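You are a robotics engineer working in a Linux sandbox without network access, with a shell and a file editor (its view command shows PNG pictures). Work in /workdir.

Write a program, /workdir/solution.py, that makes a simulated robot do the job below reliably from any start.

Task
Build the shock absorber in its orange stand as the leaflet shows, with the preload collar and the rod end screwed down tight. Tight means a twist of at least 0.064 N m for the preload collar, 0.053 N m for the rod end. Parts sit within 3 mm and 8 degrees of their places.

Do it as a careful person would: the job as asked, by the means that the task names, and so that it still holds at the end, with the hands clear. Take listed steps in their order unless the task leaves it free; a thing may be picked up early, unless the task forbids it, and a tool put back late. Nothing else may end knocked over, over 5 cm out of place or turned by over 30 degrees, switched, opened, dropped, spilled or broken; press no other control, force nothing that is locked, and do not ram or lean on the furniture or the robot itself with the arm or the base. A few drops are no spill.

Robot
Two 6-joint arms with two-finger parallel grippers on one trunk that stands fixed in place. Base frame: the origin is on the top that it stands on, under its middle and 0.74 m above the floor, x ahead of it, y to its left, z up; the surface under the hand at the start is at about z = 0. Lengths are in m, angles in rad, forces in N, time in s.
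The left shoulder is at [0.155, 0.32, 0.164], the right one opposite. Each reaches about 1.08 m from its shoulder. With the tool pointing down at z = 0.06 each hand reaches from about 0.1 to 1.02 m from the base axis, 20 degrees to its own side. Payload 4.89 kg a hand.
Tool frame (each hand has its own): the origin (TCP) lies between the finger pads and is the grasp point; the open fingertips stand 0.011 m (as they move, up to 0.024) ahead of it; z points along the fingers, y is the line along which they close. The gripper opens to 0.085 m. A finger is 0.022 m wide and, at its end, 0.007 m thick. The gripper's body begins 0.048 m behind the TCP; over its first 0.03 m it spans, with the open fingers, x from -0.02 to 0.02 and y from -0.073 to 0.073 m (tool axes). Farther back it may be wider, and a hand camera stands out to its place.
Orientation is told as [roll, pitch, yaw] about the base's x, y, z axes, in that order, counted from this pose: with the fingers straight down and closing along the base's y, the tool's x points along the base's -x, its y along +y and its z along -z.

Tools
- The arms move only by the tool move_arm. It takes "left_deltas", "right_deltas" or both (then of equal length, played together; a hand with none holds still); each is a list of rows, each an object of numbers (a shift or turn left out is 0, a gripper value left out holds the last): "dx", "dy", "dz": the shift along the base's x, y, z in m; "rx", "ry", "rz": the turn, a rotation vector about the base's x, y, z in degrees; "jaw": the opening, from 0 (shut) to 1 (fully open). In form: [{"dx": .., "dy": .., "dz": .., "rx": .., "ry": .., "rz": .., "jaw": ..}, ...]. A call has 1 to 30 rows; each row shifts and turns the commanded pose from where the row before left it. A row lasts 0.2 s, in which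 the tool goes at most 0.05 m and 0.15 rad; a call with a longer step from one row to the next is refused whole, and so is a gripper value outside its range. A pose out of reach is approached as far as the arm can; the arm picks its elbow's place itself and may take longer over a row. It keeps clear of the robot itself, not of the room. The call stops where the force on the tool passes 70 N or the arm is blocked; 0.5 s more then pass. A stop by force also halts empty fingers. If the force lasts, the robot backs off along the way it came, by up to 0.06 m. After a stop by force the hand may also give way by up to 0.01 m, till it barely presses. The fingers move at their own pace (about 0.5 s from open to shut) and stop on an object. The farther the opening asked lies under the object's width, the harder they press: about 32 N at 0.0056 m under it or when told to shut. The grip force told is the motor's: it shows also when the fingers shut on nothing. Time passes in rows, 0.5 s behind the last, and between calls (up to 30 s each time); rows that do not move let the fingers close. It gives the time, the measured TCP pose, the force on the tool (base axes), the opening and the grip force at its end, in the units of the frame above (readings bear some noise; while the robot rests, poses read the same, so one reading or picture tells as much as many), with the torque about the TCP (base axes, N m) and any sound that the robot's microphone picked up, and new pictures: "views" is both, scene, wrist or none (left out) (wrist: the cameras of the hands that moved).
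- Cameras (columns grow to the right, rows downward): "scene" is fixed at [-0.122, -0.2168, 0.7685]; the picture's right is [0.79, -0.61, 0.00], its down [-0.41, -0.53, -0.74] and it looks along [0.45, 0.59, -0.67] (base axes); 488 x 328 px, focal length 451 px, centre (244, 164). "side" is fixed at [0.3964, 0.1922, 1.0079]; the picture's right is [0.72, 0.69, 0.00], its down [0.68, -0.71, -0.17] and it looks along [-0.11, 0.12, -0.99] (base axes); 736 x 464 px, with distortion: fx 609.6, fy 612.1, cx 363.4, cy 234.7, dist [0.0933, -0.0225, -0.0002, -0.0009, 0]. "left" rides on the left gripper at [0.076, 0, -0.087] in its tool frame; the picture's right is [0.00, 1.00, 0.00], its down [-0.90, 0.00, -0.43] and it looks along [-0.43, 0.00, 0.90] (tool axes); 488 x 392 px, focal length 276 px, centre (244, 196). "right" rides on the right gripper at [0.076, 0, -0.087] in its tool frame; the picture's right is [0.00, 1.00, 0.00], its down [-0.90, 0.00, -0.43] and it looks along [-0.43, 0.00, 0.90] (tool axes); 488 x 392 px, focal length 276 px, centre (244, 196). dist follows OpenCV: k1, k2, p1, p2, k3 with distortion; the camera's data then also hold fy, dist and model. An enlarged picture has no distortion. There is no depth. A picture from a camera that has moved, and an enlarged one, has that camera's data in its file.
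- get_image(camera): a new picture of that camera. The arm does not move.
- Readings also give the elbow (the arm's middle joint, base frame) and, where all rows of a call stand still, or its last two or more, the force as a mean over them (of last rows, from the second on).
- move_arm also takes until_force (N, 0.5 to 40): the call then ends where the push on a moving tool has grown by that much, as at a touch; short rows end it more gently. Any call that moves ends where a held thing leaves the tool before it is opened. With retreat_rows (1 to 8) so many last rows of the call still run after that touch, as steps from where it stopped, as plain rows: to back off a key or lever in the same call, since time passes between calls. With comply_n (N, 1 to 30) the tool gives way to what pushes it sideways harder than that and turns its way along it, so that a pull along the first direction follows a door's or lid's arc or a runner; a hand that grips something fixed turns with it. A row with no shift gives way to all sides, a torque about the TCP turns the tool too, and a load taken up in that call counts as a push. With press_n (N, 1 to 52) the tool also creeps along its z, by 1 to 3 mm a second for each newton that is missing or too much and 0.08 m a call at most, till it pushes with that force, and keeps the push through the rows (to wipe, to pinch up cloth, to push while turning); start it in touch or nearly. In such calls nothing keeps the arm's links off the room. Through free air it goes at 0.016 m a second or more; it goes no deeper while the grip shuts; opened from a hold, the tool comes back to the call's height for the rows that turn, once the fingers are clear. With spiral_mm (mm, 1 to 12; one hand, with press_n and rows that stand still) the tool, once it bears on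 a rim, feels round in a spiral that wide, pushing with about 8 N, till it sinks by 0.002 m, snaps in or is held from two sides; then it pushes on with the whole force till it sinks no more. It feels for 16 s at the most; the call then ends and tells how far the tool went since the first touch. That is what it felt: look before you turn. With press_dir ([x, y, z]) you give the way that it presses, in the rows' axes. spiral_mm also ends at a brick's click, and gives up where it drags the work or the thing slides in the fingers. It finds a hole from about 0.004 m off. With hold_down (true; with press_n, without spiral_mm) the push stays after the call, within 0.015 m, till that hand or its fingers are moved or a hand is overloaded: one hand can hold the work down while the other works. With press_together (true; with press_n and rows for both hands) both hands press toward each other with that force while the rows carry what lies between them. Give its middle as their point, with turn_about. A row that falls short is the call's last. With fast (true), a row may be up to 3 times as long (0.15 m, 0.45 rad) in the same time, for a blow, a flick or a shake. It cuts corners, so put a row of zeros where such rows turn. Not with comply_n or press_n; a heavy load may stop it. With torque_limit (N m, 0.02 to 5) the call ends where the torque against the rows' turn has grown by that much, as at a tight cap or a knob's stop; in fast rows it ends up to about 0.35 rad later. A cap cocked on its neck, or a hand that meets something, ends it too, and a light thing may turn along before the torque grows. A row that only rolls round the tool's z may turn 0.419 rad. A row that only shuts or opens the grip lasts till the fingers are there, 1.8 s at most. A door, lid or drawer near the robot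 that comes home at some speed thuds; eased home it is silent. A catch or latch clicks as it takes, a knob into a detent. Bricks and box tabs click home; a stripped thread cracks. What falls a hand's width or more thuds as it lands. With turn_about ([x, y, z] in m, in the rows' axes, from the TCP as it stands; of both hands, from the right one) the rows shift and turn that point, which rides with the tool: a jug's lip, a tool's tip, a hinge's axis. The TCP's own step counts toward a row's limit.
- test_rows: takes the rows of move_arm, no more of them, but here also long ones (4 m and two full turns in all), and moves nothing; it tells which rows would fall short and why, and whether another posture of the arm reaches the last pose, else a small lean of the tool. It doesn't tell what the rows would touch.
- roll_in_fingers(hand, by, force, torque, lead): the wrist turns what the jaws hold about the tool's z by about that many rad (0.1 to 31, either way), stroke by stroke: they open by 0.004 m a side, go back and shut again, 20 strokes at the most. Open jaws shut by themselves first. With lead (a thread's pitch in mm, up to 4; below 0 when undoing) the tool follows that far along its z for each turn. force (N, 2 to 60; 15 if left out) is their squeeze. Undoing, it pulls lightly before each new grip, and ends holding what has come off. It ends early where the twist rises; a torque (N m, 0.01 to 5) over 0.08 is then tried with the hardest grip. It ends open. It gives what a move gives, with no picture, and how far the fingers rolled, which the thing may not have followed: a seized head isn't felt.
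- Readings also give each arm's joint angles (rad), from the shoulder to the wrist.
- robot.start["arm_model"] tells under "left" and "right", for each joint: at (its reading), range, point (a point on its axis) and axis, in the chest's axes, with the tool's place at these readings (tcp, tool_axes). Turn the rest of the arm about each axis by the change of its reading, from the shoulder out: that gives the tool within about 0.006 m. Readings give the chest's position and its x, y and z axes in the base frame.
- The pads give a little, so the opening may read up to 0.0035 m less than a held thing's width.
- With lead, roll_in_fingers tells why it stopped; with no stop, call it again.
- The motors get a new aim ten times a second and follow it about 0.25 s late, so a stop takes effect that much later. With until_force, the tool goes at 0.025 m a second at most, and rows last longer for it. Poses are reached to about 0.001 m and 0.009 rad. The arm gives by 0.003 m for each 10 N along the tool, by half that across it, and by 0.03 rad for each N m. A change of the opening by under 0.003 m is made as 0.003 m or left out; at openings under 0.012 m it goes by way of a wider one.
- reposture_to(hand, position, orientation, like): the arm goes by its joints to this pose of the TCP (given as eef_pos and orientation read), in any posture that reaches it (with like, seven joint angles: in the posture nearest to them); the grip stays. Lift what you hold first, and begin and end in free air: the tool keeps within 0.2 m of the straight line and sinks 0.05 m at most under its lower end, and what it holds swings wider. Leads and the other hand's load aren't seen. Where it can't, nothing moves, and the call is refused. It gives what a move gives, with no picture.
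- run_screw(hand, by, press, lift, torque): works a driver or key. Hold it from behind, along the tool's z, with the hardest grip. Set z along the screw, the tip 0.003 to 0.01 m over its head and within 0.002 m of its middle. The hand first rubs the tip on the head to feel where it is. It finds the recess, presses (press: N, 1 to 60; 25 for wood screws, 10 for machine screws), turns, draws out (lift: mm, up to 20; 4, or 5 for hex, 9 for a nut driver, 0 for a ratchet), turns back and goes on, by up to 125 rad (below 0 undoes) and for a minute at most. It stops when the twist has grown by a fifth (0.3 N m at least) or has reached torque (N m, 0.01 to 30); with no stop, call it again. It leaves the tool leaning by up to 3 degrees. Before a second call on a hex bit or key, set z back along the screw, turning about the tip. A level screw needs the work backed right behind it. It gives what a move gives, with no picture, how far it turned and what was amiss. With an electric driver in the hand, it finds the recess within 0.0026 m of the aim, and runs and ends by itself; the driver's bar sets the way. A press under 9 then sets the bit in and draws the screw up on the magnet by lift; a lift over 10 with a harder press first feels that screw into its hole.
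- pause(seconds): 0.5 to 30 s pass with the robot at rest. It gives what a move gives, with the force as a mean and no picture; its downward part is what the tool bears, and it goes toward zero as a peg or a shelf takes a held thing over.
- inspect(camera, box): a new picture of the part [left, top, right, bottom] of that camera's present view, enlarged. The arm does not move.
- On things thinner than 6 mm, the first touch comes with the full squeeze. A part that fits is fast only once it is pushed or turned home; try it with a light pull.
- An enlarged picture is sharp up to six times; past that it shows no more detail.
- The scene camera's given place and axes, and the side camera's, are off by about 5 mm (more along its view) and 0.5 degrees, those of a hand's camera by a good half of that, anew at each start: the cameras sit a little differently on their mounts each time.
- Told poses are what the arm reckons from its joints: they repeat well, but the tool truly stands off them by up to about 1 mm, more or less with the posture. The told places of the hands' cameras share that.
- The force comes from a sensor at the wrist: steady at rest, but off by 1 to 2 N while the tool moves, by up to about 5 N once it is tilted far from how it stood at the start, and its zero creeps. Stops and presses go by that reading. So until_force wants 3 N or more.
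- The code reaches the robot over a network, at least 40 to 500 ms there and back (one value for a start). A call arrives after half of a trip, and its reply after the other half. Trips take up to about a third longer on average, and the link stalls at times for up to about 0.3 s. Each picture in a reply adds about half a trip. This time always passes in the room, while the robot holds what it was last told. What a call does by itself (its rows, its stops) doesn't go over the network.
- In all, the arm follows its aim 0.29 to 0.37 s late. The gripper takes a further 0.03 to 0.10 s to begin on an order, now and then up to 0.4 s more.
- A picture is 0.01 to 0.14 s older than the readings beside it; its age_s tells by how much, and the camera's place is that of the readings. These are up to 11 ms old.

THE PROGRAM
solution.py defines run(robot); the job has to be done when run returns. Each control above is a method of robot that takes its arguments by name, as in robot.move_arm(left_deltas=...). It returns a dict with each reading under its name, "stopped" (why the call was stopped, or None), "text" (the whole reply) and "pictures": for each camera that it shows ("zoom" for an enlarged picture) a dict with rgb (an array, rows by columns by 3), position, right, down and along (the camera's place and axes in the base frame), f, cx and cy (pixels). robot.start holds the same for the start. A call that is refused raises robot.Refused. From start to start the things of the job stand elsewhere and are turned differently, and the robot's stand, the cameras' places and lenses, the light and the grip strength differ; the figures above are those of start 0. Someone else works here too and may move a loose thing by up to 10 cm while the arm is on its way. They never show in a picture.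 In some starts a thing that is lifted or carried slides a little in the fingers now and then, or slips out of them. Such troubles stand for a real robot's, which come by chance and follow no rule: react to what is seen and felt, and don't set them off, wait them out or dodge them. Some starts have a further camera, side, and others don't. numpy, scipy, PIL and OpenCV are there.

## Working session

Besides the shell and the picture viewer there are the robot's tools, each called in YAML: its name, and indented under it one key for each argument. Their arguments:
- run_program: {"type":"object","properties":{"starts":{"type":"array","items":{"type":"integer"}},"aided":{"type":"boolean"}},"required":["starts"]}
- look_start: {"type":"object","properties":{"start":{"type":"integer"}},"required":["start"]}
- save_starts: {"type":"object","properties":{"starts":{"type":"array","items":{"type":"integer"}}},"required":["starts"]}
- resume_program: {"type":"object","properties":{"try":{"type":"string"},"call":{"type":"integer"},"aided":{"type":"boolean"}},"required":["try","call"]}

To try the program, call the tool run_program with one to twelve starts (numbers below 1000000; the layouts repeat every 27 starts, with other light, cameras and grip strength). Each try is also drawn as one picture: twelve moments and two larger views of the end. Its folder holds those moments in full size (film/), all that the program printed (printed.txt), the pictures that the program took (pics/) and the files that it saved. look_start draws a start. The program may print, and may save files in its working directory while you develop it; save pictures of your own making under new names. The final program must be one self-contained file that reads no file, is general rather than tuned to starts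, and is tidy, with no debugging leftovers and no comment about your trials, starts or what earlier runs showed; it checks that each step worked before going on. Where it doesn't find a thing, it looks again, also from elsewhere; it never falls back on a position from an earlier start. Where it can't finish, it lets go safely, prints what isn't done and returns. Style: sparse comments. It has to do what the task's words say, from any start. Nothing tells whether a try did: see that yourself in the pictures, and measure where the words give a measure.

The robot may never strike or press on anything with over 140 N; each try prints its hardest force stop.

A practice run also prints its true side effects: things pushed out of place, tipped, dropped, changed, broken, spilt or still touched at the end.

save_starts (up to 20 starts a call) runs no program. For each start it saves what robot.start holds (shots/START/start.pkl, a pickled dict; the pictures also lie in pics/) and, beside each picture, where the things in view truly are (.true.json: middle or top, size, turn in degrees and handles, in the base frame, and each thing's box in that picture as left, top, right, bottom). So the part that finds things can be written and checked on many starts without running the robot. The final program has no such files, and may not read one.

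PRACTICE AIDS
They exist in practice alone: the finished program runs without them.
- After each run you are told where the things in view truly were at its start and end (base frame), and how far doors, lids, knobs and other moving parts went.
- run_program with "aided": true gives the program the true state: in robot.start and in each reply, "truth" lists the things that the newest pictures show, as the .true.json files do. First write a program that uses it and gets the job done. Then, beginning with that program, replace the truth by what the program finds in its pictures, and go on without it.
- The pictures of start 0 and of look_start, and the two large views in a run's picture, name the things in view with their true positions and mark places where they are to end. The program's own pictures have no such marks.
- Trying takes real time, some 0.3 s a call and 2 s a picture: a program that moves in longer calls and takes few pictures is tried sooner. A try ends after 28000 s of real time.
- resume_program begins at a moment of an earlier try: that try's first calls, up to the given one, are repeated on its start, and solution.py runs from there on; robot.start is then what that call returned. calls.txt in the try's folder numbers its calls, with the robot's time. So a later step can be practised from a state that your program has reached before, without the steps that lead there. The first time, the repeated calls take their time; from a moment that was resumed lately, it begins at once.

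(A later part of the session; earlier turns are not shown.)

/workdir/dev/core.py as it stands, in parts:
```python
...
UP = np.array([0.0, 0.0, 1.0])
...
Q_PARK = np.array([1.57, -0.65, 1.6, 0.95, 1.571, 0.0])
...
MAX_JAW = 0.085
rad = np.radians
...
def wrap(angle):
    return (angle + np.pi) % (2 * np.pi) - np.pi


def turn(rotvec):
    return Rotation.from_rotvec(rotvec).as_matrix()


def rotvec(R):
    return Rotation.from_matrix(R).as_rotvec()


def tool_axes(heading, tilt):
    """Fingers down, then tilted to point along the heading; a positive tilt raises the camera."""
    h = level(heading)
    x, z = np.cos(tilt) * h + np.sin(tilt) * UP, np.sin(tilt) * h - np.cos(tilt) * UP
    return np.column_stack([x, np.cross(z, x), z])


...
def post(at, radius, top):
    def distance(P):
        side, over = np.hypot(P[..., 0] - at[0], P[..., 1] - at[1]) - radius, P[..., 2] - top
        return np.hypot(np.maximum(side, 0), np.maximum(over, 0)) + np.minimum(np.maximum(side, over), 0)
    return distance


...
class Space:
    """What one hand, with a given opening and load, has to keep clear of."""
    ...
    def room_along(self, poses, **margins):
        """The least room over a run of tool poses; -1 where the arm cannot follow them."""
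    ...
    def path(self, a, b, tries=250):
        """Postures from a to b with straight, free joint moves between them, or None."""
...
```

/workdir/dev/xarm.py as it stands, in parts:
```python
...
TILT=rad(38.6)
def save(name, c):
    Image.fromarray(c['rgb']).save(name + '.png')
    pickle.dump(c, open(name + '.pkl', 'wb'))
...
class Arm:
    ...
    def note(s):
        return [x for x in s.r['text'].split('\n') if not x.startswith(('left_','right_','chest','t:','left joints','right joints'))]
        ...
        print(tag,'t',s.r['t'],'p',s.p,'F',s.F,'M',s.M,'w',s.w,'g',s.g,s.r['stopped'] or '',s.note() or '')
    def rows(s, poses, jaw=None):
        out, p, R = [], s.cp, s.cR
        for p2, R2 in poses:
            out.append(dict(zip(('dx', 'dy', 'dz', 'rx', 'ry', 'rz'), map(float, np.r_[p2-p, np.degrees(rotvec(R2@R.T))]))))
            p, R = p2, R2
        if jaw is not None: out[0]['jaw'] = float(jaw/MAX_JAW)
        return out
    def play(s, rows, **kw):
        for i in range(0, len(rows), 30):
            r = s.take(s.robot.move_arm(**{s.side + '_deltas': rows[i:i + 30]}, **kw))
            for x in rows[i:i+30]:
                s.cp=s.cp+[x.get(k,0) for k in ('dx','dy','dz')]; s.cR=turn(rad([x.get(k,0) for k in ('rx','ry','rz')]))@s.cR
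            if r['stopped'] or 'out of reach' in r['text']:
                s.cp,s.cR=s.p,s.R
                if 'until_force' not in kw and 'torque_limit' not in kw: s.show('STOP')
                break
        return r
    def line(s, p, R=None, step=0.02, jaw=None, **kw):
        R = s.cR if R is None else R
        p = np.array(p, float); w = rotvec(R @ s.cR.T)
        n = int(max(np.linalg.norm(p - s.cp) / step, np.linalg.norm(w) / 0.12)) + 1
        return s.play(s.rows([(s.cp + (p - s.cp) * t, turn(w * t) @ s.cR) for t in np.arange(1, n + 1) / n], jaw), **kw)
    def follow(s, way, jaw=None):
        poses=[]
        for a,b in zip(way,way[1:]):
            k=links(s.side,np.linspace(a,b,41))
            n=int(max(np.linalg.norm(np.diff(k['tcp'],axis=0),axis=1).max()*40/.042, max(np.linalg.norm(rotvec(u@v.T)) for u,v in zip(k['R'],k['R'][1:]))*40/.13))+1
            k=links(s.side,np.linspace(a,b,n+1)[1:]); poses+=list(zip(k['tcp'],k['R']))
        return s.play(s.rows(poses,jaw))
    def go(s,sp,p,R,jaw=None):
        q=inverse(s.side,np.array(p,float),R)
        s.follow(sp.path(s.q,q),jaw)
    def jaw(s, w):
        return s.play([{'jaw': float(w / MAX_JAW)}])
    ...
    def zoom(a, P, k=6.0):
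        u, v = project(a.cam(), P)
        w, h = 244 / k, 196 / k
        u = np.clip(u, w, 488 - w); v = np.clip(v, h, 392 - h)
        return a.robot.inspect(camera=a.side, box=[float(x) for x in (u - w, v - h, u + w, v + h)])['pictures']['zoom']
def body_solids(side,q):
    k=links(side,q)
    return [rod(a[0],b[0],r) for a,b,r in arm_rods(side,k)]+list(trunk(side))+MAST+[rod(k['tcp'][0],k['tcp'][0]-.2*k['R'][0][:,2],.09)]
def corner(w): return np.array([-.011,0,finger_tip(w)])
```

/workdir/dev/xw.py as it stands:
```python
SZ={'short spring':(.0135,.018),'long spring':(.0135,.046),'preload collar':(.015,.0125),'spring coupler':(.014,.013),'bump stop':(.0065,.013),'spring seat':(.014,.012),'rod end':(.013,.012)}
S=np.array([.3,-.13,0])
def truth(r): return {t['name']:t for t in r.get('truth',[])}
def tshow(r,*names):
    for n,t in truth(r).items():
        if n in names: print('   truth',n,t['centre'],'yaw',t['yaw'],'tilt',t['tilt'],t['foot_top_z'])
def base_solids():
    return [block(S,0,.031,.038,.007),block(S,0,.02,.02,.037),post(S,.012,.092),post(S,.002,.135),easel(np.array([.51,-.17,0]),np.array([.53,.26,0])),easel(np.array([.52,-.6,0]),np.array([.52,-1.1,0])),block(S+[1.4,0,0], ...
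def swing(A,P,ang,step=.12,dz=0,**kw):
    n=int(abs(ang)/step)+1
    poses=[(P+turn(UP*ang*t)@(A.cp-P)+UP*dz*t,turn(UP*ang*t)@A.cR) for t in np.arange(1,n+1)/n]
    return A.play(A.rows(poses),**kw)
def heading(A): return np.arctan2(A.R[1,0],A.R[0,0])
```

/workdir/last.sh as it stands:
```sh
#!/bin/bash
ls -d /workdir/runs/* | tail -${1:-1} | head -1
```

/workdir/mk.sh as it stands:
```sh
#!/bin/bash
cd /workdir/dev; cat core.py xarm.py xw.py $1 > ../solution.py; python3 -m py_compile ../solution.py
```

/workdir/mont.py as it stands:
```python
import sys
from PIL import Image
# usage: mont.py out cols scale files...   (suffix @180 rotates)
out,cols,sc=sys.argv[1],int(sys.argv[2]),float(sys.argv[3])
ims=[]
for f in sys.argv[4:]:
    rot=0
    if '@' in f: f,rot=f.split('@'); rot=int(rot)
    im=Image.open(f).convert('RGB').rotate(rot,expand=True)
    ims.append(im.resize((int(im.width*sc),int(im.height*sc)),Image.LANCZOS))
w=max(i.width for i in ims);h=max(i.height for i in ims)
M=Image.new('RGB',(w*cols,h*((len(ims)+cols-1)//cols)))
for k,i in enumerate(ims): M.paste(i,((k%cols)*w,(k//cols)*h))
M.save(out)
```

```bash
cd /workdir; python3 - <<'EOF'
s=open('dev/xarm.py').read()
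old=s[s.index("    def rows(s, poses"):s.index("    def play(s")]
new='''    def rows(s, poses, jaw=None):
        out, p, R = [], s.cp, s.cR
        for p2, R2 in poses:
            d, w = np.round(p2 - p, 4), np.round(np.degrees(rotvec(R2 @ R.T)), 2)
            out.append(dict(zip(('dx', 'dy', 'dz', 'rx', 'ry', 'rz'), map(float, np.r_[d, w]))))
            p, R = p + d, turn(rad(w)) @ R
        if jaw is not None: out[0]['jaw'] = float(jaw/MAX_JAW)
        return out
'''
open('dev/xarm.py','w').write(s.replace(old,new))
EOF
cat >> dev/xw.py <<'EOF'
T0={'bump stop':[.33,.047,0],'long spring':[.451,-.238,0],'preload collar':[.281,-.256,0],'rod end':[.393,-.149,0],'short spring':[.194,.008,0],'spring coupler':[.198,-.14,0],'spring seat':[.335,-.404,0]}
T0={k:np.array(v) for k,v in T0.items()}
ORDER=['preload collar','short spring','spring coupler','bump stop','long spring','spring seat','rod end']
GRIP={'preload collar':.001,'short spring':.003,'spring coupler':.001,'bump stop':.001,'long spring':.018,'spring seat':.001}
def space(L,Rr,name,jaw):
    i=ORDER.index(name)
    return Space('left',jaw,base_solids()+[post(T0[n],*SZ[n]) for n in ORDER[i+1:]]+[post(S,.015,[.04,.052,.066,.076,.105,.118,.13][i])],body_solids('right',Rr.q))
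def rep(L,name,held,tag,n=3):
    L.play([{}]*n,views='wrist'); t=truth(L.r); c=t.get(name); b=t.get('shock body')
    print('%-6s'%tag,'at',L.p+L.R@held,'cmd %.4f'%(L.cp+L.R@held)[2],'h %.0f'%np.degrees(heading(L)),'F',L.F.round(1),'Mz %.2f'%(L.M+np.cross(L.p-S,L.F))[2],'w',L.w,'|',c and (c['centre'],c['yaw'],c['tilt'],c['foot_top_z']),'body',b and (b['centre'],b['yaw'],b['tilt']),L.note() or '')
def pick(L,Rr,name):
    d=2*SZ[name][0]; sp=space(L,Rr,name,d+.01); P=T0[name]
    best=[]
    for h in range(-180,180,10):
        R=tool_axes(rad(h),TILT); p=P+[0,0,GRIP[name]]-R@corner(d)
        a=sp.room_along([(p+z*UP,R) for z in (0,.01,.02,.03,.05)],tips=.001,hand=.003,floor=-.01)
        if a>0.003: best.append((abs(wrap(rad(h+130))),h))
    R=tool_axes(rad(min(best)[1]),TILT); p=P+[0,0,GRIP[name]]-R@corner(d)
    tag=name.split()[-1]+name[0]
    L.go(sp,p+[0,0,.05],R,jaw=d+.01)
    L.line(p+[0,0,.006]); L.line(p,step=.002,until_force=4); L.play([{}]*2)
    save(tag+'_low',L.zoom(P,5))
    held=L.R.T@(P-L.p)
    L.jaw(d-.008); rep(L,name,held,'grip')
    L.line(L.cp+[0,0,.05]); rep(L,name,held,'lift'); save(tag+'_held',L.zoom(L.p+L.R@held,5))
    R=tool_axes(rad(-130),TILT)
    L.line(L.cp+[0,0,.1]); L.go(sp,S+[0,0,.15]-R@held,R)
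    L.line(S+[0,0,.14]-R@held,R); rep(L,name,held,'over'); save(tag+'_over',L.zoom(L.p+L.R@held,5))
    return held,tag
def lower(L,name,held,zs,f=4):
    for z in zs:
        r=L.line(S+[0,0,z]-L.cR@held,step=.002,until_force=f); rep(L,name,held,'%.3f%s'%(z,'!' if r['stopped'] else ''))
        if r['stopped']: break
EOF
cat > dev/e9.py <<'EOF'
def run(robot):
    L,Rr=Arm(robot,'left'),Arm(robot,'right')
    Rr.follow(Space('right',.085,base_solids(),body_solids('left',L.q)).path(Rr.q,Q_PARK))
    name='preload collar'
    held,tag=pick(L,Rr,name)
    lower(L,name,held,(.09,.05,.04))
    z=.044
    for k in range(9):
        swing(L,S,rad(-180),dz=-.0005 if z>.0401 else 0); z=max(z-.0005,.04); rep(L,name,held,'turn')
        L.jaw(.038); rep(L,name,held,'open')
        swing(L,S,rad(180),step=.14); L.line(S+[0,0,z]-L.cR@held)
        if k<8: L.jaw(.022)
    L.line(L.cp+[0,0,.11]); rep(L,name,held,'up'); save(tag+'_done',L.zoom(S+[0,0,.09],5))
    for name,zs in (('short spring',(.09,.06,.04)),('spring coupler',(.09,.07,.055)),('bump stop',(.13,.12,.1,.085)),('long spring',(.11,.08,.06)),('spring seat',(.13,.12,.105))):
        print(name)
        held,tag=pick(L,Rr,name)
        lower(L,name,held,zs)
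        save(tag+'_end',L.zoom(L.p+L.R@held,4))
        L.jaw(2*SZ[name][0]+.01); rep(L,name,held,'open')
        L.line(S+[0,0,.15]-L.cR@held); rep(L,name,held,'up'); save(tag+'_done',L.zoom(S+[0,0,.09],5))
EOF
./mk.sh e9.py
```

```text
(no output)
```

run_program:
  starts: [18]
  aided: true

```text
start 18: the program ran to its end; ended at 372 s after 222 calls; force stops 0; side effects: none; picture: runs/013_start18/film.png
truly, at the start (base frame, m): short spring middle [0.194, 0.008, 0.009], turned 167.0 degrees; spring coupler middle [0.198, -0.14, 0.007], turned -76.0 degrees; bump stop middle [0.33, 0.047, 0.007], turned -139.0 degrees; long spring middle [0.451, -0.238, 0.023], turned -110.0 degrees; spring seat middle [0.335, -0.404, 0.006], turned -38.0 degrees; preload collar middle [0.281, -0.256, 0.006], turned 68.0 degrees; rod end middle [0.393, -0.149, 0.005], turned 29.0 degrees; shock body middle [0.3, -0.13, 0.075], turned -90.0 degrees; leaflet middle [0.618, 0.044, 0.133], turned -93.0 degrees; gearbox cover middle [0.375, -0.578, 0.016], turned -87.0 degrees; peg stand middle [0.36, -0.32, 0.009], turned -90.0 degrees; skate bearing middle [0.276, -0.538, 0.017], turned -90.0 degrees; leaflet middle [0.619, -0.82, 0.133], turned -90.0 degrees
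truly, at the end (base frame, m): short spring middle [0.3, -0.13, 0.048], turned 169.0 degrees; spring coupler middle [0.3, -0.13, 0.06], turned -89.0 degrees; bump stop middle [0.322, 0.043, 0.007], turned -148.0 degrees; long spring middle [0.3, -0.13, 0.086], turned -110.0 degrees; spring seat middle [0.3, -0.13, 0.112], turned -39.0 degrees; preload collar middle [0.303, -0.208, 0.006], turned 74.0 degrees; rod end middle [0.393, -0.149, 0.005], turned 29.0 degrees; shock body middle [0.3, -0.13, 0.075], turned -92.0 degrees; peg stand middle [0.36, -0.32, 0.009], turned -90.0 degrees; leaflet middle [0.618, 0.044, 0.133], turned -93.0 degrees; skate bearing middle [0.276, -0.538, 0.017], turned -90.0 degrees; skate bearing middle [0.234, -0.538, 0.017], turned -90.0 degrees
96] cmd 0.1400 h -130 F [ 1.  -0.1 -1.3] Mz -0.11 w 0.0266 | ([0.299, -0.13, 0.163], -110.0, 0, [0.14, 0.186]) body ([0.3, -0.13, 0.075], -92.0, 0) 
0.110  at [ 0.3002 -0.1302  0.1095] cmd 0.1100 h -130 F [ 0.7 -0.8 -0.6] Mz -0.09 w 0.0266 | ([0.3, -0.131, 0.133], -110.0, 0, [0.109, 0.156]) body ([0.3, -0.13, 0.075], -92.0, 0) 
0.080  at [ 0.3002 -0.1301  0.0796] cmd 0.0800 h -130 F [ 0.5 -0.3 -0.9] Mz -0.06 w 0.0266 | ([0.3, -0.131, 0.103], -110.0, 0, [0.08, 0.126]) body ([0.3, -0.13, 0.075], -92.0, 0) 
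0.060! at [ 0.2997 -0.1295  0.0672] cmd 0.0672 h -130 F [ 0.7 -0.7 -1.2] Mz -0.14 w 0.0266 | ([0.299, -0.13, 0.09], -110.0, 0, [0.067, 0.113]) body ([0.3, -0.13, 0.075], -92.0, 0) 
open   at [ 0.2997 -0.1295  0.0671] cmd 0.0672 h -130 F [ 0.7 -0.7 -1.1] Mz -0.11 w 0.0374 | ([0.299, -0.13, 0.086], -110.0, 1, [0.063, 0.11]) body ([0.3, -0.13, 0.075], -92.0, 0) 
up     at [ 0.3002 -0.1296  0.1503] cmd 0.1500 h -130 F [ 1.1 -0.2 -1. ] Mz -0.11 w 0.0374 | ([0.299, -0.13, 0.086], -110.0, 1, [0.063, 0.11]) body ([0.3, -0.13, 0.075], -92.0, 0) 
spring seat
grip   at [ 0.335  -0.404  -0.0001] cmd -0.0003 h -130 F [ 0.8 -0.6 -0.8] Mz 0.06 w 0.0285 | ([0.336, -0.404, 0.006], -38.0, 1, [0.0, 0.012]) body ([0.3, -0.13, 0.075], -92.0, 0) 
lift   at [ 0.335  -0.4036  0.05  ] cmd 0.0497 h -130 F [ 0.9 -0.1 -0.9] Mz 0.13 w 0.0285 | ([0.336, -0.404, 0.056], -38.0, 1, [0.05, 0.063]) body ([0.3, -0.13, 0.075], -92.0, 0) 
over   at [ 0.2999 -0.1307  0.1399] cmd 0.1400 h -130 F [ 0.5 -0.5 -0.6] Mz -0.10 w 0.0285 | ([0.3, -0.131, 0.146], -38.0, 1, [0.14, 0.152]) body ([0.3, -0.13, 0.075], -92.0, 0) 
0.130  at [ 0.3    -0.1308  0.1303] cmd 0.1300 h -130 F [ 0.7 -0.  -0.6] Mz -0.06 w 0.0285 | ([0.3, -0.131, 0.137], -38.0, 1, [0.13, 0.143]) body ([0.3, -0.13, 0.075], -92.0, 0) 
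0.120  at [ 0.2999 -0.1307  0.1205] cmd 0.1200 h -130 F [ 0.4 -0.8 -1. ] Mz -0.10 w 0.0285 | ([0.3, -0.131, 0.127], -38.0, 1, [0.121, 0.133]) body ([0.3, -0.13, 0.075], -92.0, 0) 
0.105  at [ 0.2999 -0.1305  0.1057] cmd 0.1050 h -130 F [ 0.6 -0.2  0.3] Mz -0.11 w 0.0285 | ([0.3, -0.13, 0.112], -38.0, 1, [0.106, 0.118]) body ([0.3, -0.13, 0.075], -92.0, 0) 
open   at [ 0.3    -0.1303  0.1047] cmd 0.1050 h -130 F [ 0.2 -0.6 -1. ] Mz -0.07 w 0.0385 | ([0.3, -0.13, 0.112], -39.0, 1, [0.105, 0.118]) body ([0.3, -0.13, 0.075], -92.0, 0) 
up     at [ 0.2997 -0.1301  0.1504] cmd 0.1500 h -130 F [ 0.3 -0.5 -1.4] Mz -0.08 w 0.0385 | ([0.3, -0.13, 0.112], -39.0, 1, [0.105, 0.118]) body ([0.3, -0.13, 0.075], -92.0, 0)
```

```bash
cd /workdir; cat $(./last.sh)/printed.txt | cut -c1-240
```

```text
grip   at [ 0.281  -0.256   0.0001] cmd 0.0001 h -130 F [ 0.4 -0.2 -0.6] Mz -0.00 w 0.0218 | ([0.303, -0.208, 0.006], 74.0, 0, [0.0, 0.013]) body ([0.3, -0.13, 0.075], -90.0, 0) 
lift   at [ 0.2807 -0.2556  0.0501] cmd 0.0501 h -130 F [-0.1 -0.6 -1.6] Mz -0.07 w 0.0218 | ([0.303, -0.208, 0.006], 74.0, 0, [0.0, 0.013]) body ([0.3, -0.13, 0.075], -90.0, 0) 
over   at [ 0.3003 -0.1297  0.1401] cmd 0.1400 h -130 F [ 0.2 -0.4 -1. ] Mz -0.07 w 0.0218 | ([0.303, -0.208, 0.006], 74.0, 0, [0.0, 0.013]) body ([0.3, -0.13, 0.075], -90.0, 0) 
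0.090  at [ 0.3002 -0.1303  0.0904] cmd 0.0900 h -130 F [ 0.5 -0.4 -0.5] Mz -0.07 w 0.0218 | ([0.303, -0.208, 0.006], 74.0, 0, [0.0, 0.013]) body ([0.3, -0.13, 0.075], -90.0, 0) 
0.050  at [ 0.3003 -0.1302  0.0502] cmd 0.0500 h -130 F [ 0.5  0.  -0.9] Mz -0.04 w 0.0218 | ([0.303, -0.208, 0.006], 74.0, 0, [0.0, 0.013]) body ([0.3, -0.13, 0.075], -90.0, 0) 
0.040  at [ 0.3004 -0.13    0.0401] cmd 0.0400 h -130 F [ 0.8  0.1 -1.3] Mz -0.08 w 0.0218 | ([0.303, -0.208, 0.006], 74.0, 0, [0.0, 0.013]) body ([0.3, -0.13, 0.075], -90.0, 0) 
turn   at [ 0.3001 -0.13    0.0401] cmd 0.0395 h 50 F [0.6 0.5 0.8] Mz 0.05 w 0.0218 | ([0.303, -0.208, 0.006], 74.0, 0, [0.0, 0.013]) body ([0.3, -0.13, 0.075], -92.0, 0) 
open   at [ 0.3001 -0.1299  0.04  ] cmd 0.0395 h 50 F [0.6 0.5 0.8] Mz 0.06 w 0.0381 | ([0.303, -0.208, 0.006], 74.0, 0, [0.0, 0.013]) body ([0.3, -0.13, 0.075], -92.0, 0) 
turn   at [ 0.3003 -0.1301  0.0431] cmd 0.0430 h 50 F [ 0.8  0.2 -0.1] Mz 0.06 w 0.0218 | ([0.303, -0.208, 0.006], 74.0, 0, [0.0, 0.013]) body ([0.3, -0.13, 0.075], -92.0, 0) 
open   at [ 0.3003 -0.1301  0.043 ] cmd 0.0430 h 50 F [ 0.8  0.2 -0.1] Mz 0.07 w 0.0381 | ([0.303, -0.208, 0.006], 74.0, 0, [0.0, 0.013]) body ([0.3, -0.13, 0.075], -92.0, 0) 
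turn   at [ 0.3001 -0.1299  0.0427] cmd 0.0425 h 50 F [ 0.  -0.1 -0.3] Mz 0.02 w 0.0218 | ([0.303, -0.208, 0.006], 74.0, 0, [0.0, 0.013]) body ([0.3, -0.13, 0.075], -92.0, 0) 
open   at [ 0.3    -0.1299  0.0427] cmd 0.0425 h 50 F [ 0.  -0.  -0.3] Mz 0.02 w 0.0381 | ([0.303, -0.208, 0.006], 74.0, 0, [0.0, 0.013]) body ([0.3, -0.13, 0.075], -92.0, 0) 
turn   at [ 0.3001 -0.13    0.0422] cmd 0.0420 h 50 F [ 1.1  0.  -0.3] Mz 0.10 w 0.0218 | ([0.303, -0.208, 0.006], 74.0, 0, [0.0, 0.013]) body ([0.3, -0.13, 0.075], -92.0, 0) 
open   at [ 0.3    -0.13    0.0421] cmd 0.0420 h 50 F [ 1.1  0.  -0.3] Mz 0.11 w 0.0381 | ([0.303, -0.208, 0.006], 74.0, 0, [0.0, 0.013]) body ([0.3, -0.13, 0.075], -92.0, 0) 
turn   at [ 0.3004 -0.1297  0.0419] cmd 0.0415 h 50 F [1.7 0.1 0. ] Mz 0.17 w 0.0218 | ([0.303, -0.208, 0.006], 74.0, 0, [0.0, 0.013]) body ([0.3, -0.13, 0.075], -92.0, 0) 
open   at [ 0.3004 -0.1297  0.0419] cmd 0.0415 h 50 F [1.8 0.2 0. ] Mz 0.15 w 0.0381 | ([0.303, -0.208, 0.006], 74.0, 0, [0.0, 0.013]) body ([0.3, -0.13, 0.075], -92.0, 0) 
turn   at [ 0.3001 -0.1302  0.041 ] cmd 0.0410 h 50 F [0.6 0.4 0.4] Mz 0.04 w 0.0218 | ([0.303, -0.208, 0.006], 74.0, 0, [0.0, 0.013]) body ([0.3, -0.13, 0.075], -92.0, 0) 
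open   at [ 0.3001 -0.1302  0.041 ] cmd 0.0410 h 50 F [0.6 0.4 0.3] Mz 0.03 w 0.0381 | ([0.303, -0.208, 0.006], 74.0, 0, [0.0, 0.013]) body ([0.3, -0.13, 0.075], -92.0, 0) 
turn   at [ 0.2999 -0.1303  0.0411] cmd 0.0405 h 50 F [0.4 0.8 0. ] Mz 0.01 w 0.0218 | ([0.303, -0.208, 0.006], 74.0, 0, [0.0, 0.013]) body ([0.3, -0.13, 0.075], -92.0, 0) 
open   at [ 0.2999 -0.1303  0.041 ] cmd 0.0405 h 50 F [0.4 0.8 0. ] Mz 0.01 w 0.0381 | ([0.303, -0.208, 0.006], 74.0, 0, [0.0, 0.013]) body ([0.3, -0.13, 0.075], -92.0, 0) 
turn   at [ 0.3002 -0.1305  0.0403] cmd 0.0400 h 50 F [1.3 1.  0. ] Mz 0.03 w 0.0218 | ([0.303, -0.208, 0.006], 74.0, 0, [0.0, 0.013]) body ([0.3, -0.13, 0.075], -92.0, 0) 
open   at [ 0.3002 -0.1305  0.0403] cmd 0.0400 h 50 F [1.3 0.9 0. ] Mz 0.06 w 0.0381 | ([0.303, -0.208, 0.006], 74.0, 0, [0.0, 0.013]) body ([0.3, -0.13, 0.075], -92.0, 0) 
turn   at [ 0.3001 -0.1302  0.04  ] cmd 0.0400 h 50 F [0.6 0.4 0.5] Mz 0.06 w 0.0218 | ([0.303, -0.208, 0.006], 74.0, 0, [0.0, 0.013]) body ([0.3, -0.13, 0.075], -92.0, 0) 
open   at [ 0.3001 -0.1302  0.0399] cmd 0.0400 h 50 F [0.7 0.4 0.5] Mz 0.05 w 0.0381 | ([0.303, -0.208, 0.006], 74.0, 0, [0.0, 0.013]) body ([0.3, -0.13, 0.075], -92.0, 0) 
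up     at [ 0.3004 -0.1297  0.1498] cmd 0.1500 h -130 F [ 0.7 -0.  -1.4] Mz -0.11 w 0.0381 | ([0.303, -0.208, 0.006], 74.0, 0, [0.0, 0.013]) body ([0.3, -0.13, 0.075], -92.0, 0) 
short spring
grip   at [0.194 0.008 0.   ] cmd -0.0000 h -130 F [ 1.6 -0.4 -0.6] Mz -0.35 w 0.0263 | ([0.194, 0.008, 0.009], 167.0, 0, [0.0, 0.018]) body ([0.3, -0.13, 0.075], -92.0, 0) 
lift   at [0.194  0.0084 0.0498] cmd 0.0500 h -130 F [ 0.6 -0.5 -1.8] Mz -0.13 w 0.0263 | ([0.194, 0.008, 0.059], 167.0, 0, [0.05, 0.068]) body ([0.3, -0.13, 0.075], -92.0, 0) 
over   at [ 0.3004 -0.13    0.1401] cmd 0.1400 h -130 F [ 0.7  0.  -1.3] Mz -0.08 w 0.0263 | ([0.3, -0.13, 0.149], 167.0, 0, [0.14, 0.158]) body ([0.3, -0.13, 0.075], -92.0, 0) 
0.090  at [ 0.3008 -0.1302  0.0904] cmd 0.0900 h -130 F [ 1.  -0.  -1.2] Mz -0.09 w 0.0263 | ([0.301, -0.131, 0.099], 167.0, 0, [0.09, 0.108]) body ([0.3, -0.13, 0.075], -92.0, 0) 
0.060  at [ 0.3007 -0.1297  0.0605] cmd 0.0600 h -130 F [ 1.4 -0.1 -1.2] Mz -0.16 w 0.0263 | ([0.301, -0.13, 0.07], 167.0, 0, [0.061, 0.079]) body ([0.3, -0.13, 0.075], -92.0, 0) 
0.040  at [ 0.3001 -0.1304  0.0403] cmd 0.0400 h -130 F [ 0.8 -0.3 -0.4] Mz -0.12 w 0.0263 | ([0.3, -0.131, 0.049], 167.0, 0, [0.04, 0.058]) body ([0.3, -0.13, 0.075], -92.0, 0) 
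open   at [ 0.3001 -0.1304  0.0403] cmd 0.0400 h -130 F [ 0.8 -0.3 -0.4] Mz -0.10 w 0.0377 | ([0.3, -0.131, 0.048], 168.0, 4, [0.038, 0.059]) body ([0.3, -0.13, 0.075], -92.0, 0) 
up     at [ 0.3002 -0.1299  0.1501] cmd 0.1500 h -130 F [ 1.3  0.1 -1.2] Mz -0.14 w 0.0377 | ([0.3, -0.131, 0.048], 168.0, 4, [0.038, 0.059]) body ([0.3, -0.13, 0.075], -92.0, 0) 
spring coupler
grip   at [ 0.198  -0.1399 -0.0001] cmd -0.0000 h -110 F [ 0.8 -0.1 -1.1] Mz -0.10 w 0.0278 | ([0.198, -0.141, 0.007], -76.0, 0, [0.0, 0.013]) body ([0.3, -0.13, 0.075], -92.0, 0) 
lift   at [ 0.1977 -0.1399  0.0498] cmd 0.0500 h -110 F [ 1.   0.2 -1.7] Mz -0.15 w 0.0278 | ([0.198, -0.141, 0.056], -76.0, 0, [0.05, 0.063]) body ([0.3, -0.13, 0.075], -92.0, 0) 
over   at [ 0.3    -0.1299  0.1403] cmd 0.1400 h -130 F [ 1.  -0.8 -1.3] Mz -0.15 w 0.0278 | ([0.304, -0.126, 0.152], -97.0, 0, [0.146, 0.159]) body ([0.3, -0.13, 0.075], -92.0, 0) 
0.090  at [ 0.3007 -0.1299  0.0902] cmd 0.0900 h -130 F [ 0.8 -0.5 -0.9] Mz -0.14 w 0.0278 | ([0.304, -0.126, 0.102], -97.0, 0, [0.096, 0.109]) body ([0.3, -0.13, 0.075], -92.0, 0) 
0.070! at [ 0.3007 -0.1302  0.087 ] cmd 0.0870 h -130 F [ 1.2 -0.3 -1.4] Mz -0.13 w 0.0278 | ([0.304, -0.126, 0.099], -97.0, 0, [0.092, 0.105]) body ([0.3, -0.13, 0.075], -92.0, 0) 
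open   at [ 0.3001 -0.1294  0.0865] cmd 0.0870 h -130 F [ 1.6 -0.7 -1.4] Mz -0.18 w 0.0381 | ([0.3, -0.13, 0.064], -90.0, 5, [0.056, 0.072]) body ([0.3, -0.13, 0.075], -92.0, 0) 
up     at [ 0.2994 -0.1295  0.1499] cmd 0.1500 h -130 F [ 1.4 -0.4 -1.2] Mz -0.15 w 0.0381 | ([0.3, -0.13, 0.064], -90.0, 5, [0.056, 0.072]) body ([0.3, -0.13, 0.075], -92.0, 0) 
bump stop
grip   at [0.3301 0.047  0.0003] cmd 0.0004 h -130 F [ 1.6 -0.2 -0.4] Mz -0.37 w 0.0129 | ([0.33, 0.047, 0.007], -139.0, 0, [0.0, 0.013]) body ([0.3, -0.13, 0.075], -92.0, 0) 
lift   at [0.3298 0.0471 0.0498] cmd 0.0504 h -130 F [ 0.6 -0.2 -1.4] Mz -0.17 w 0.0129 | ([0.329, 0.047, 0.056], -139.0, 0, [0.05, 0.063]) body ([0.3, -0.13, 0.075], -92.0, 0) 
STOP t 278.4 p [0.3325 0.0517 0.1208] F [ 0.9 -0.3 -1.8] M [-0.04  0.22 -0.12] w 0.0056 g 0.0 stopped in row 3 (left hand): the held thing left the tool; the commanded pose is now the measured one ['stopped in row 3 (left hand): the held th
over   at [ 0.2998 -0.1299  0.1402] cmd 0.1400 h -130 F [ 0.7 -0.6 -1.2] Mz -0.10 w 0.0056 | ([0.322, 0.043, 0.007], -148.0, 0, [0.0, 0.013]) body ([0.3, -0.13, 0.075], -92.0, 0) 
0.130  at [ 0.3001 -0.1298  0.1297] cmd 0.1300 h -130 F [ 0.9 -0.5 -1.1] Mz -0.11 w 0.0056 | ([0.322, 0.043, 0.007], -148.0, 0, [0.0, 0.013]) body ([0.3, -0.13, 0.075], -92.0, 0) 
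0.120  at [ 0.3001 -0.1297  0.12  ] cmd 0.1200 h -130 F [ 1.5  0.  -0.8] Mz -0.14 w 0.0056 | ([0.322, 0.043, 0.007], -148.0, 0, [0.0, 0.013]) body ([0.3, -0.13, 0.075], -92.0, 0) 
0.100  at [ 0.3003 -0.13    0.0998] cmd 0.1000 h -130 F [ 0.9 -0.9 -1.4] Mz -0.15 w 0.0056 | ([0.322, 0.043, 0.007], -148.0, 0, [0.0, 0.013]) body ([0.3, -0.13, 0.075], -92.0, 0) 
0.085! at [ 0.3004 -0.1301  0.0922] cmd 0.0922 h -130 F [ 0.8 -0.4 -0.8] Mz -0.12 w 0.0056 | ([0.322, 0.043, 0.007], -148.0, 0, [0.0, 0.013]) body ([0.3, -0.13, 0.075], -92.0, 0) 
open   at [ 0.3004 -0.1301  0.0922] cmd 0.0922 h -130 F [ 0.7 -0.4 -1.2] Mz -0.13 w 0.0229 | ([0.322, 0.043, 0.007], -148.0, 0, [0.0, 0.013]) body ([0.3, -0.13, 0.075], -92.0, 0) 
up     at [ 0.2994 -0.1299  0.15  ] cmd 0.1500 h -130 F [ 0.6 -0.1 -1.9] Mz -0.08 w 0.0229 | ([0.322, 0.043, 0.007], -148.0, 0, [0.0, 0.013]) body ([0.3, -0.13, 0.075], -92.0, 0) 
long spring
grip   at [ 0.451  -0.2379  0.0001] cmd -0.0002 h -130 F [ 0.2 -0.4 -0.7] Mz -0.10 w 0.0266 | ([0.451, -0.238, 0.023], -110.0, 0, [0.0, 0.046]) body ([0.3, -0.13, 0.075], -92.0, 0) 
lift   at [ 0.451  -0.2379  0.0495] cmd 0.0498 h -130 F [ 0.7 -0.6 -1.9] Mz -0.13 w 0.0266 | ([0.45, -0.238, 0.073], -110.0, 0, [0.05, 0.096]) body ([0.3, -0.13, 0.075], -92.0, 0) 
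over   at [ 0.2998 -0.1299  0.1396] cmd 0.1400 h -130 F [ 1.  -0.1 -1.3] Mz -0.11 w 0.0266 | ([0.299, -0.13, 0.163], -110.0, 0, [0.14, 0.186]) body ([0.3, -0.13, 0.075], -92.0, 0) 
0.110  at [ 0.3002 -0.1302  0.1095] cmd 0.1100 h -130 F [ 0.7 -0.8 -0.6] Mz -0.09 w 0.0266 | ([0.3, -0.131, 0.133], -110.0, 0, [0.109, 0.156]) body ([0.3, -0.13, 0.075], -92.0, 0) 
0.080  at [ 0.3002 -0.1301  0.0796] cmd 0.0800 h -130 F [ 0.5 -0.3 -0.9] Mz -0.06 w 0.0266 | ([0.3, -0.131, 0.103], -110.0, 0, [0.08, 0.126]) body ([0.3, -0.13, 0.075], -92.0, 0) 
0.060! at [ 0.2997 -0.1295  0.0672] cmd 0.0672 h -130 F [ 0.7 -0.7 -1.2] Mz -0.14 w 0.0266 | ([0.299, -0.13, 0.09], -110.0, 0, [0.067, 0.113]) body ([0.3, -0.13, 0.075], -92.0, 0) 
open   at [ 0.2997 -0.1295  0.0671] cmd 0.0672 h -130 F [ 0.7 -0.7 -1.1] Mz -0.11 w 0.0374 | ([0.299, -0.13, 0.086], -110.0, 1, [0.063, 0.11]) body ([0.3, -0.13, 0.075], -92.0, 0) 
up     at [ 0.3002 -0.1296  0.1503] cmd 0.1500 h -130 F [ 1.1 -0.2 -1. ] Mz -0.11 w 0.0374 | ([0.299, -0.13, 0.086], -110.0, 1, [0.063, 0.11]) body ([0.3, -0.13, 0.075], -92.0, 0) 
spring seat
grip   at [ 0.335  -0.404  -0.0001] cmd -0.0003 h -130 F [ 0.8 -0.6 -0.8] Mz 0.06 w 0.0285 | ([0.336, -0.404, 0.006], -38.0, 1, [0.0, 0.012]) body ([0.3, -0.13, 0.075], -92.0, 0) 
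lift   at [ 0.335  -0.4036  0.05  ] cmd 0.0497 h -130 F [ 0.9 -0.1 -0.9] Mz 0.13 w 0.0285 | ([0.336, -0.404, 0.056], -38.0, 1, [0.05, 0.063]) body ([0.3, -0.13, 0.075], -92.0, 0) 
over   at [ 0.2999 -0.1307  0.1399] cmd 0.1400 h -130 F [ 0.5 -0.5 -0.6] Mz -0.10 w 0.0285 | ([0.3, -0.131, 0.146], -38.0, 1, [0.14, 0.152]) body ([0.3, -0.13, 0.075], -92.0, 0) 
0.130  at [ 0.3    -0.1308  0.1303] cmd 0.1300 h -130 F [ 0.7 -0.  -0.6] Mz -0.06 w 0.0285 | ([0.3, -0.131, 0.137], -38.0, 1, [0.13, 0.143]) body ([0.3, -0.13, 0.075], -92.0, 0) 
0.120  at [ 0.2999 -0.1307  0.1205] cmd 0.1200 h -130 F [ 0.4 -0.8 -1. ] Mz -0.10 w 0.0285 | ([0.3, -0.131, 0.127], -38.0, 1, [0.121, 0.133]) body ([0.3, -0.13, 0.075], -92.0, 0) 
0.105  at [ 0.2999 -0.1305  0.1057] cmd 0.1050 h -130 F [ 0.6 -0.2  0.3] Mz -0.11 w 0.0285 | ([0.3, -0.13, 0.112], -38.0, 1, [0.106, 0.118]) body ([0.3, -0.13, 0.075], -92.0, 0) 
open   at [ 0.3    -0.1303  0.1047] cmd 0.1050 h -130 F [ 0.2 -0.6 -1. ] Mz -0.07 w 0.0385 | ([0.3, -0.13, 0.112], -39.0, 1, [0.105, 0.118]) body ([0.3, -0.13, 0.075], -92.0, 0) 
up     at [ 0.2997 -0.1301  0.1504] cmd 0.1500 h -130 F [ 0.3 -0.5 -1.4] Mz -0.08 w 0.0385 | ([0.3, -0.13, 0.112], -39.0, 1, [0.105, 0.118]) body ([0.3, -0.13, 0.075], -92.0, 0) 
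```

```bash
cd /workdir; R=runs/013_start18; head -8 $R/calls.txt; ls $R $R/film | head -80; python3 mont.py m.png 5 0.62 $(for t in collarp springs couplers stopb springl seats; do for k in low held over end done; do f=$R/${t}_$k.png; [ -f $f ] || f=$R/${t}_done.png; echo $f@180; done; done)
```

```text
1 5.8 s move_arm
2 8.9 s move_arm
3 10.2 s move_arm
4 11.5 s move_arm
5 12.5 s move_arm
6 12.6 s inspect
7 13.8 s move_arm
8 15.1 s move_arm
runs/013_start18:
calls.txt
collarp_done.pkl
collarp_done.png
collarp_held.pkl
collarp_held.png
collarp_low.pkl
collarp_low.png
collarp_over.pkl
collarp_over.png
couplers_done.pkl
couplers_done.png
couplers_end.pkl
couplers_end.png
couplers_held.pkl
couplers_held.png
couplers_low.pkl
couplers_low.png
couplers_over.pkl
couplers_over.png
film
film.png
pics
printed.txt
seats_done.pkl
seats_done.png
seats_end.pkl
seats_end.png
seats_held.pkl
seats_held.png
seats_low.pkl
seats_low.png
seats_over.pkl
seats_over.png
solution.py
springl_done.pkl
springl_done.png
springl_end.pkl
springl_end.png
springl_held.pkl
springl_held.png
springl_low.pkl
springl_low.png
springl_over.pkl
springl_over.png
springs_done.pkl
springs_done.png
springs_end.pkl
springs_end.png
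springs_held.pkl
springs_held.png
springs_low.pkl
springs_low.png
springs_over.pkl
springs_over.png
stopb_done.pkl
stopb_done.png
stopb_end.pkl
stopb_end.png
stopb_held.pkl
stopb_held.png
stopb_low.pkl
stopb_low.png
stopb_over.pkl
stopb_over.png

runs/013_start18/film:
00_0s.png
01_18s.png
02_46s.png
03_72s.png
04_97s.png
05_123s.png
06_156s.png
07_185s.png
08_223s.png
09_262s.png
10_324s.png
11_372s.png
```

View /workdir/m.png

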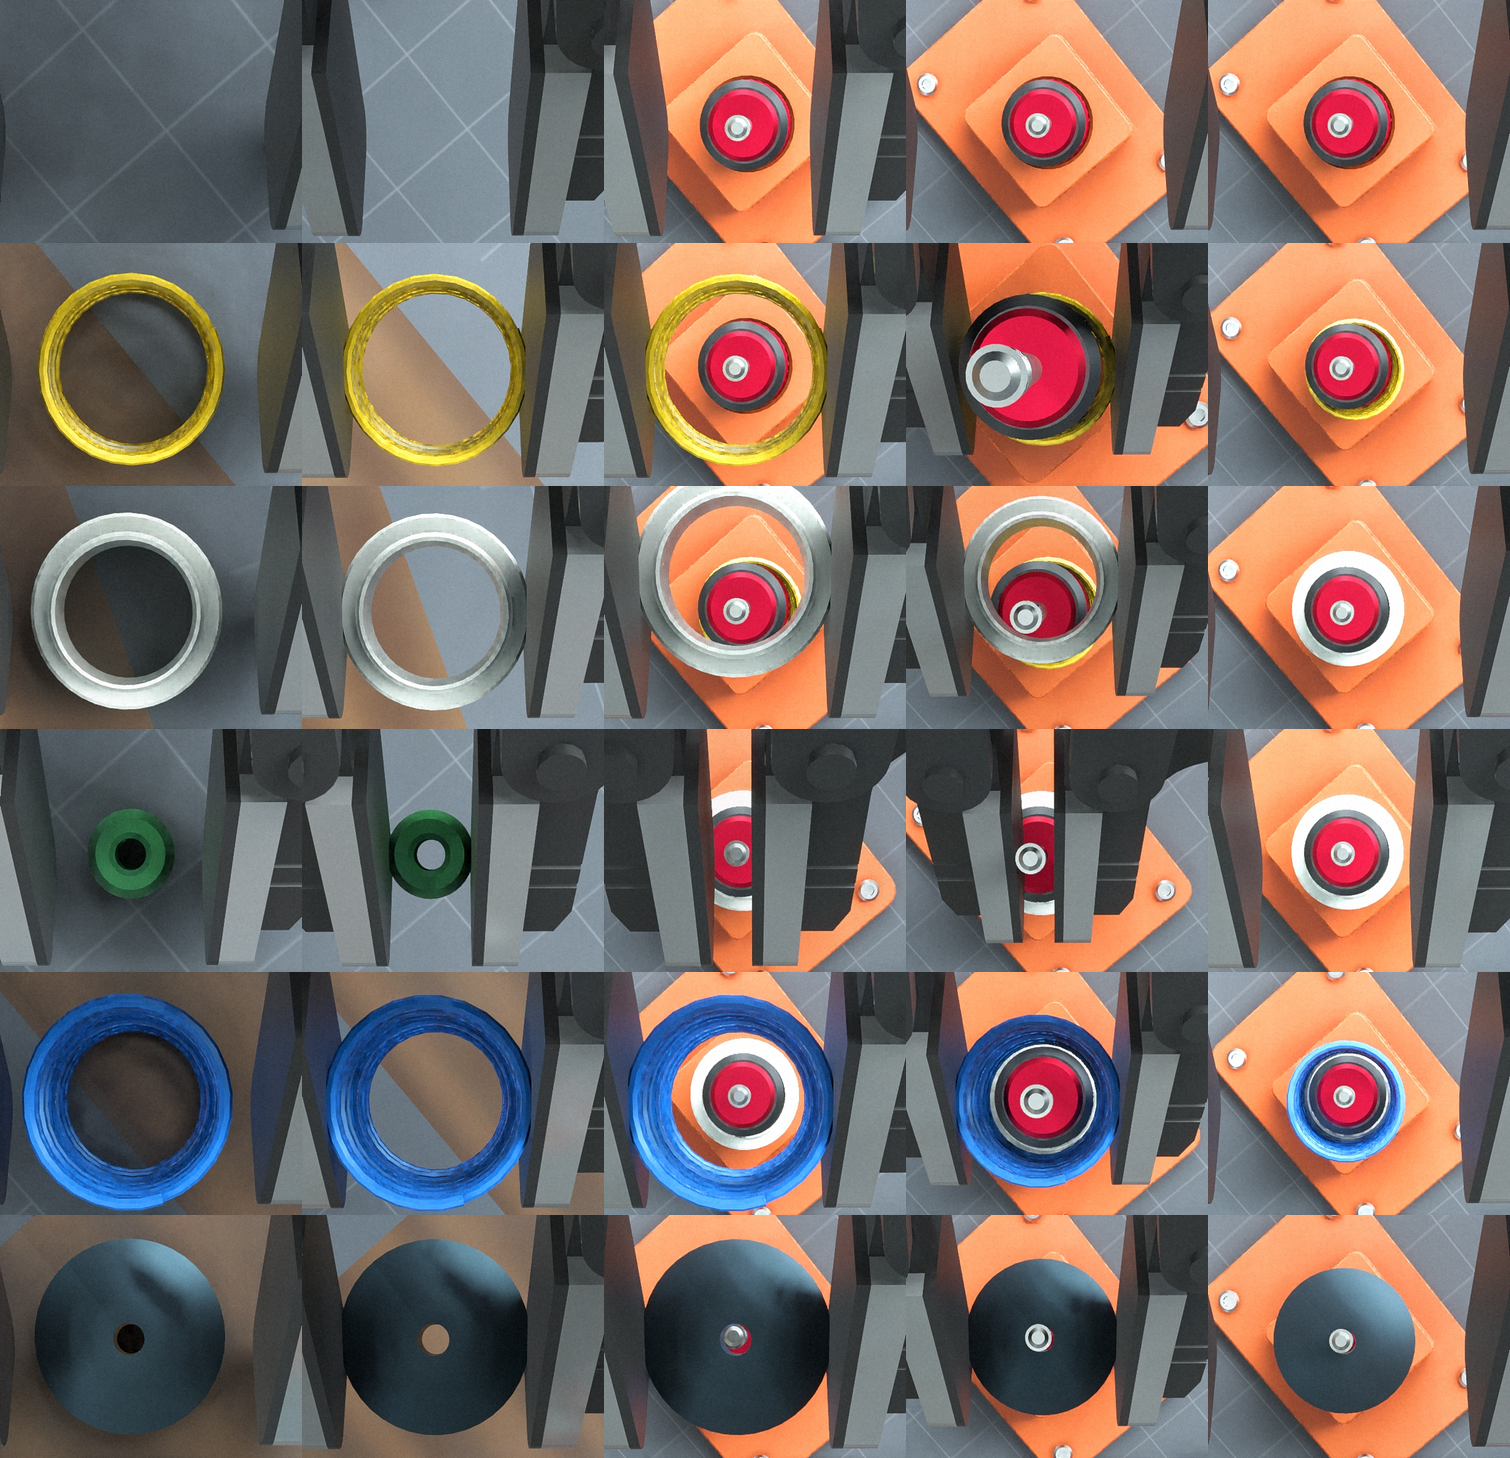

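```bash
cd /workdir; cat >> dev/xw.py <<'EOF'
def where(L,name):
    L.play([{}],views='both'); c=truth(L.r).get(name)
    return c and np.array([*c['centre'][:2],c['centre'][2]-c['size'][2]/2])
def pick2(L,Rr,name):
    d=2*SZ[name][0]
    for attempt in range(6):
        sp=space(L,Rr,name,d+.01); P=T0[name]
        best=[]
        for h in range(-180,180,10):
            R=tool_axes(rad(h),TILT); p=P+[0,0,GRIP[name]]-R@corner(d)
            a=sp.room_along([(p+z*UP,R) for z in (0,.01,.02,.03,.05)],tips=.001,hand=.003,floor=-.01)
            if a>0.003: best.append((abs(wrap(rad(h+130))),h))
        R=tool_axes(rad(min(best)[1]),TILT); p=P+[0,0,GRIP[name]]-R@corner(d)
        L.go(sp,p+[0,0,.06],R,jaw=d+.01)
        W=where(L,name); print(name,'seen',W,truth(L.r)[name]['tilt'],'t',L.r['t'])
        if np.linalg.norm((W-P)[:2])>.0008: T0[name]=W*[1,1,0]; continue
        L.line(p+[0,0,.006]); L.line(p,step=.002,until_force=4); L.play([{}]*2)
        held=L.R.T@(P-L.p)
        L.jaw(d-.008); rep(L,name,held,'grip')
        R=tool_axes(rad(-130),TILT)
        L.line(L.cp+[0,0,.15]); L.go(sp,S+[0,0,.15]-R@held,R)
        L.line(S+[0,0,.14]-R@held,R); rep(L,name,held,'over')
        if L.w<d-.004: T0[name]=where(L,name)*[1,1,0]; continue
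        W=where(L,name)
        if np.linalg.norm(W-L.p-L.R@held)>.002: held=L.R.T@(W-L.p); print('slid',held); L.line(S+[0,0,.14]-R@held,R)
        return held,name.split()[-1]+name[0]
EOF
sed -i 's/=pick(/=pick2(/' dev/e9.py; ./mk.sh e9.py
```

```text
(no output)
```

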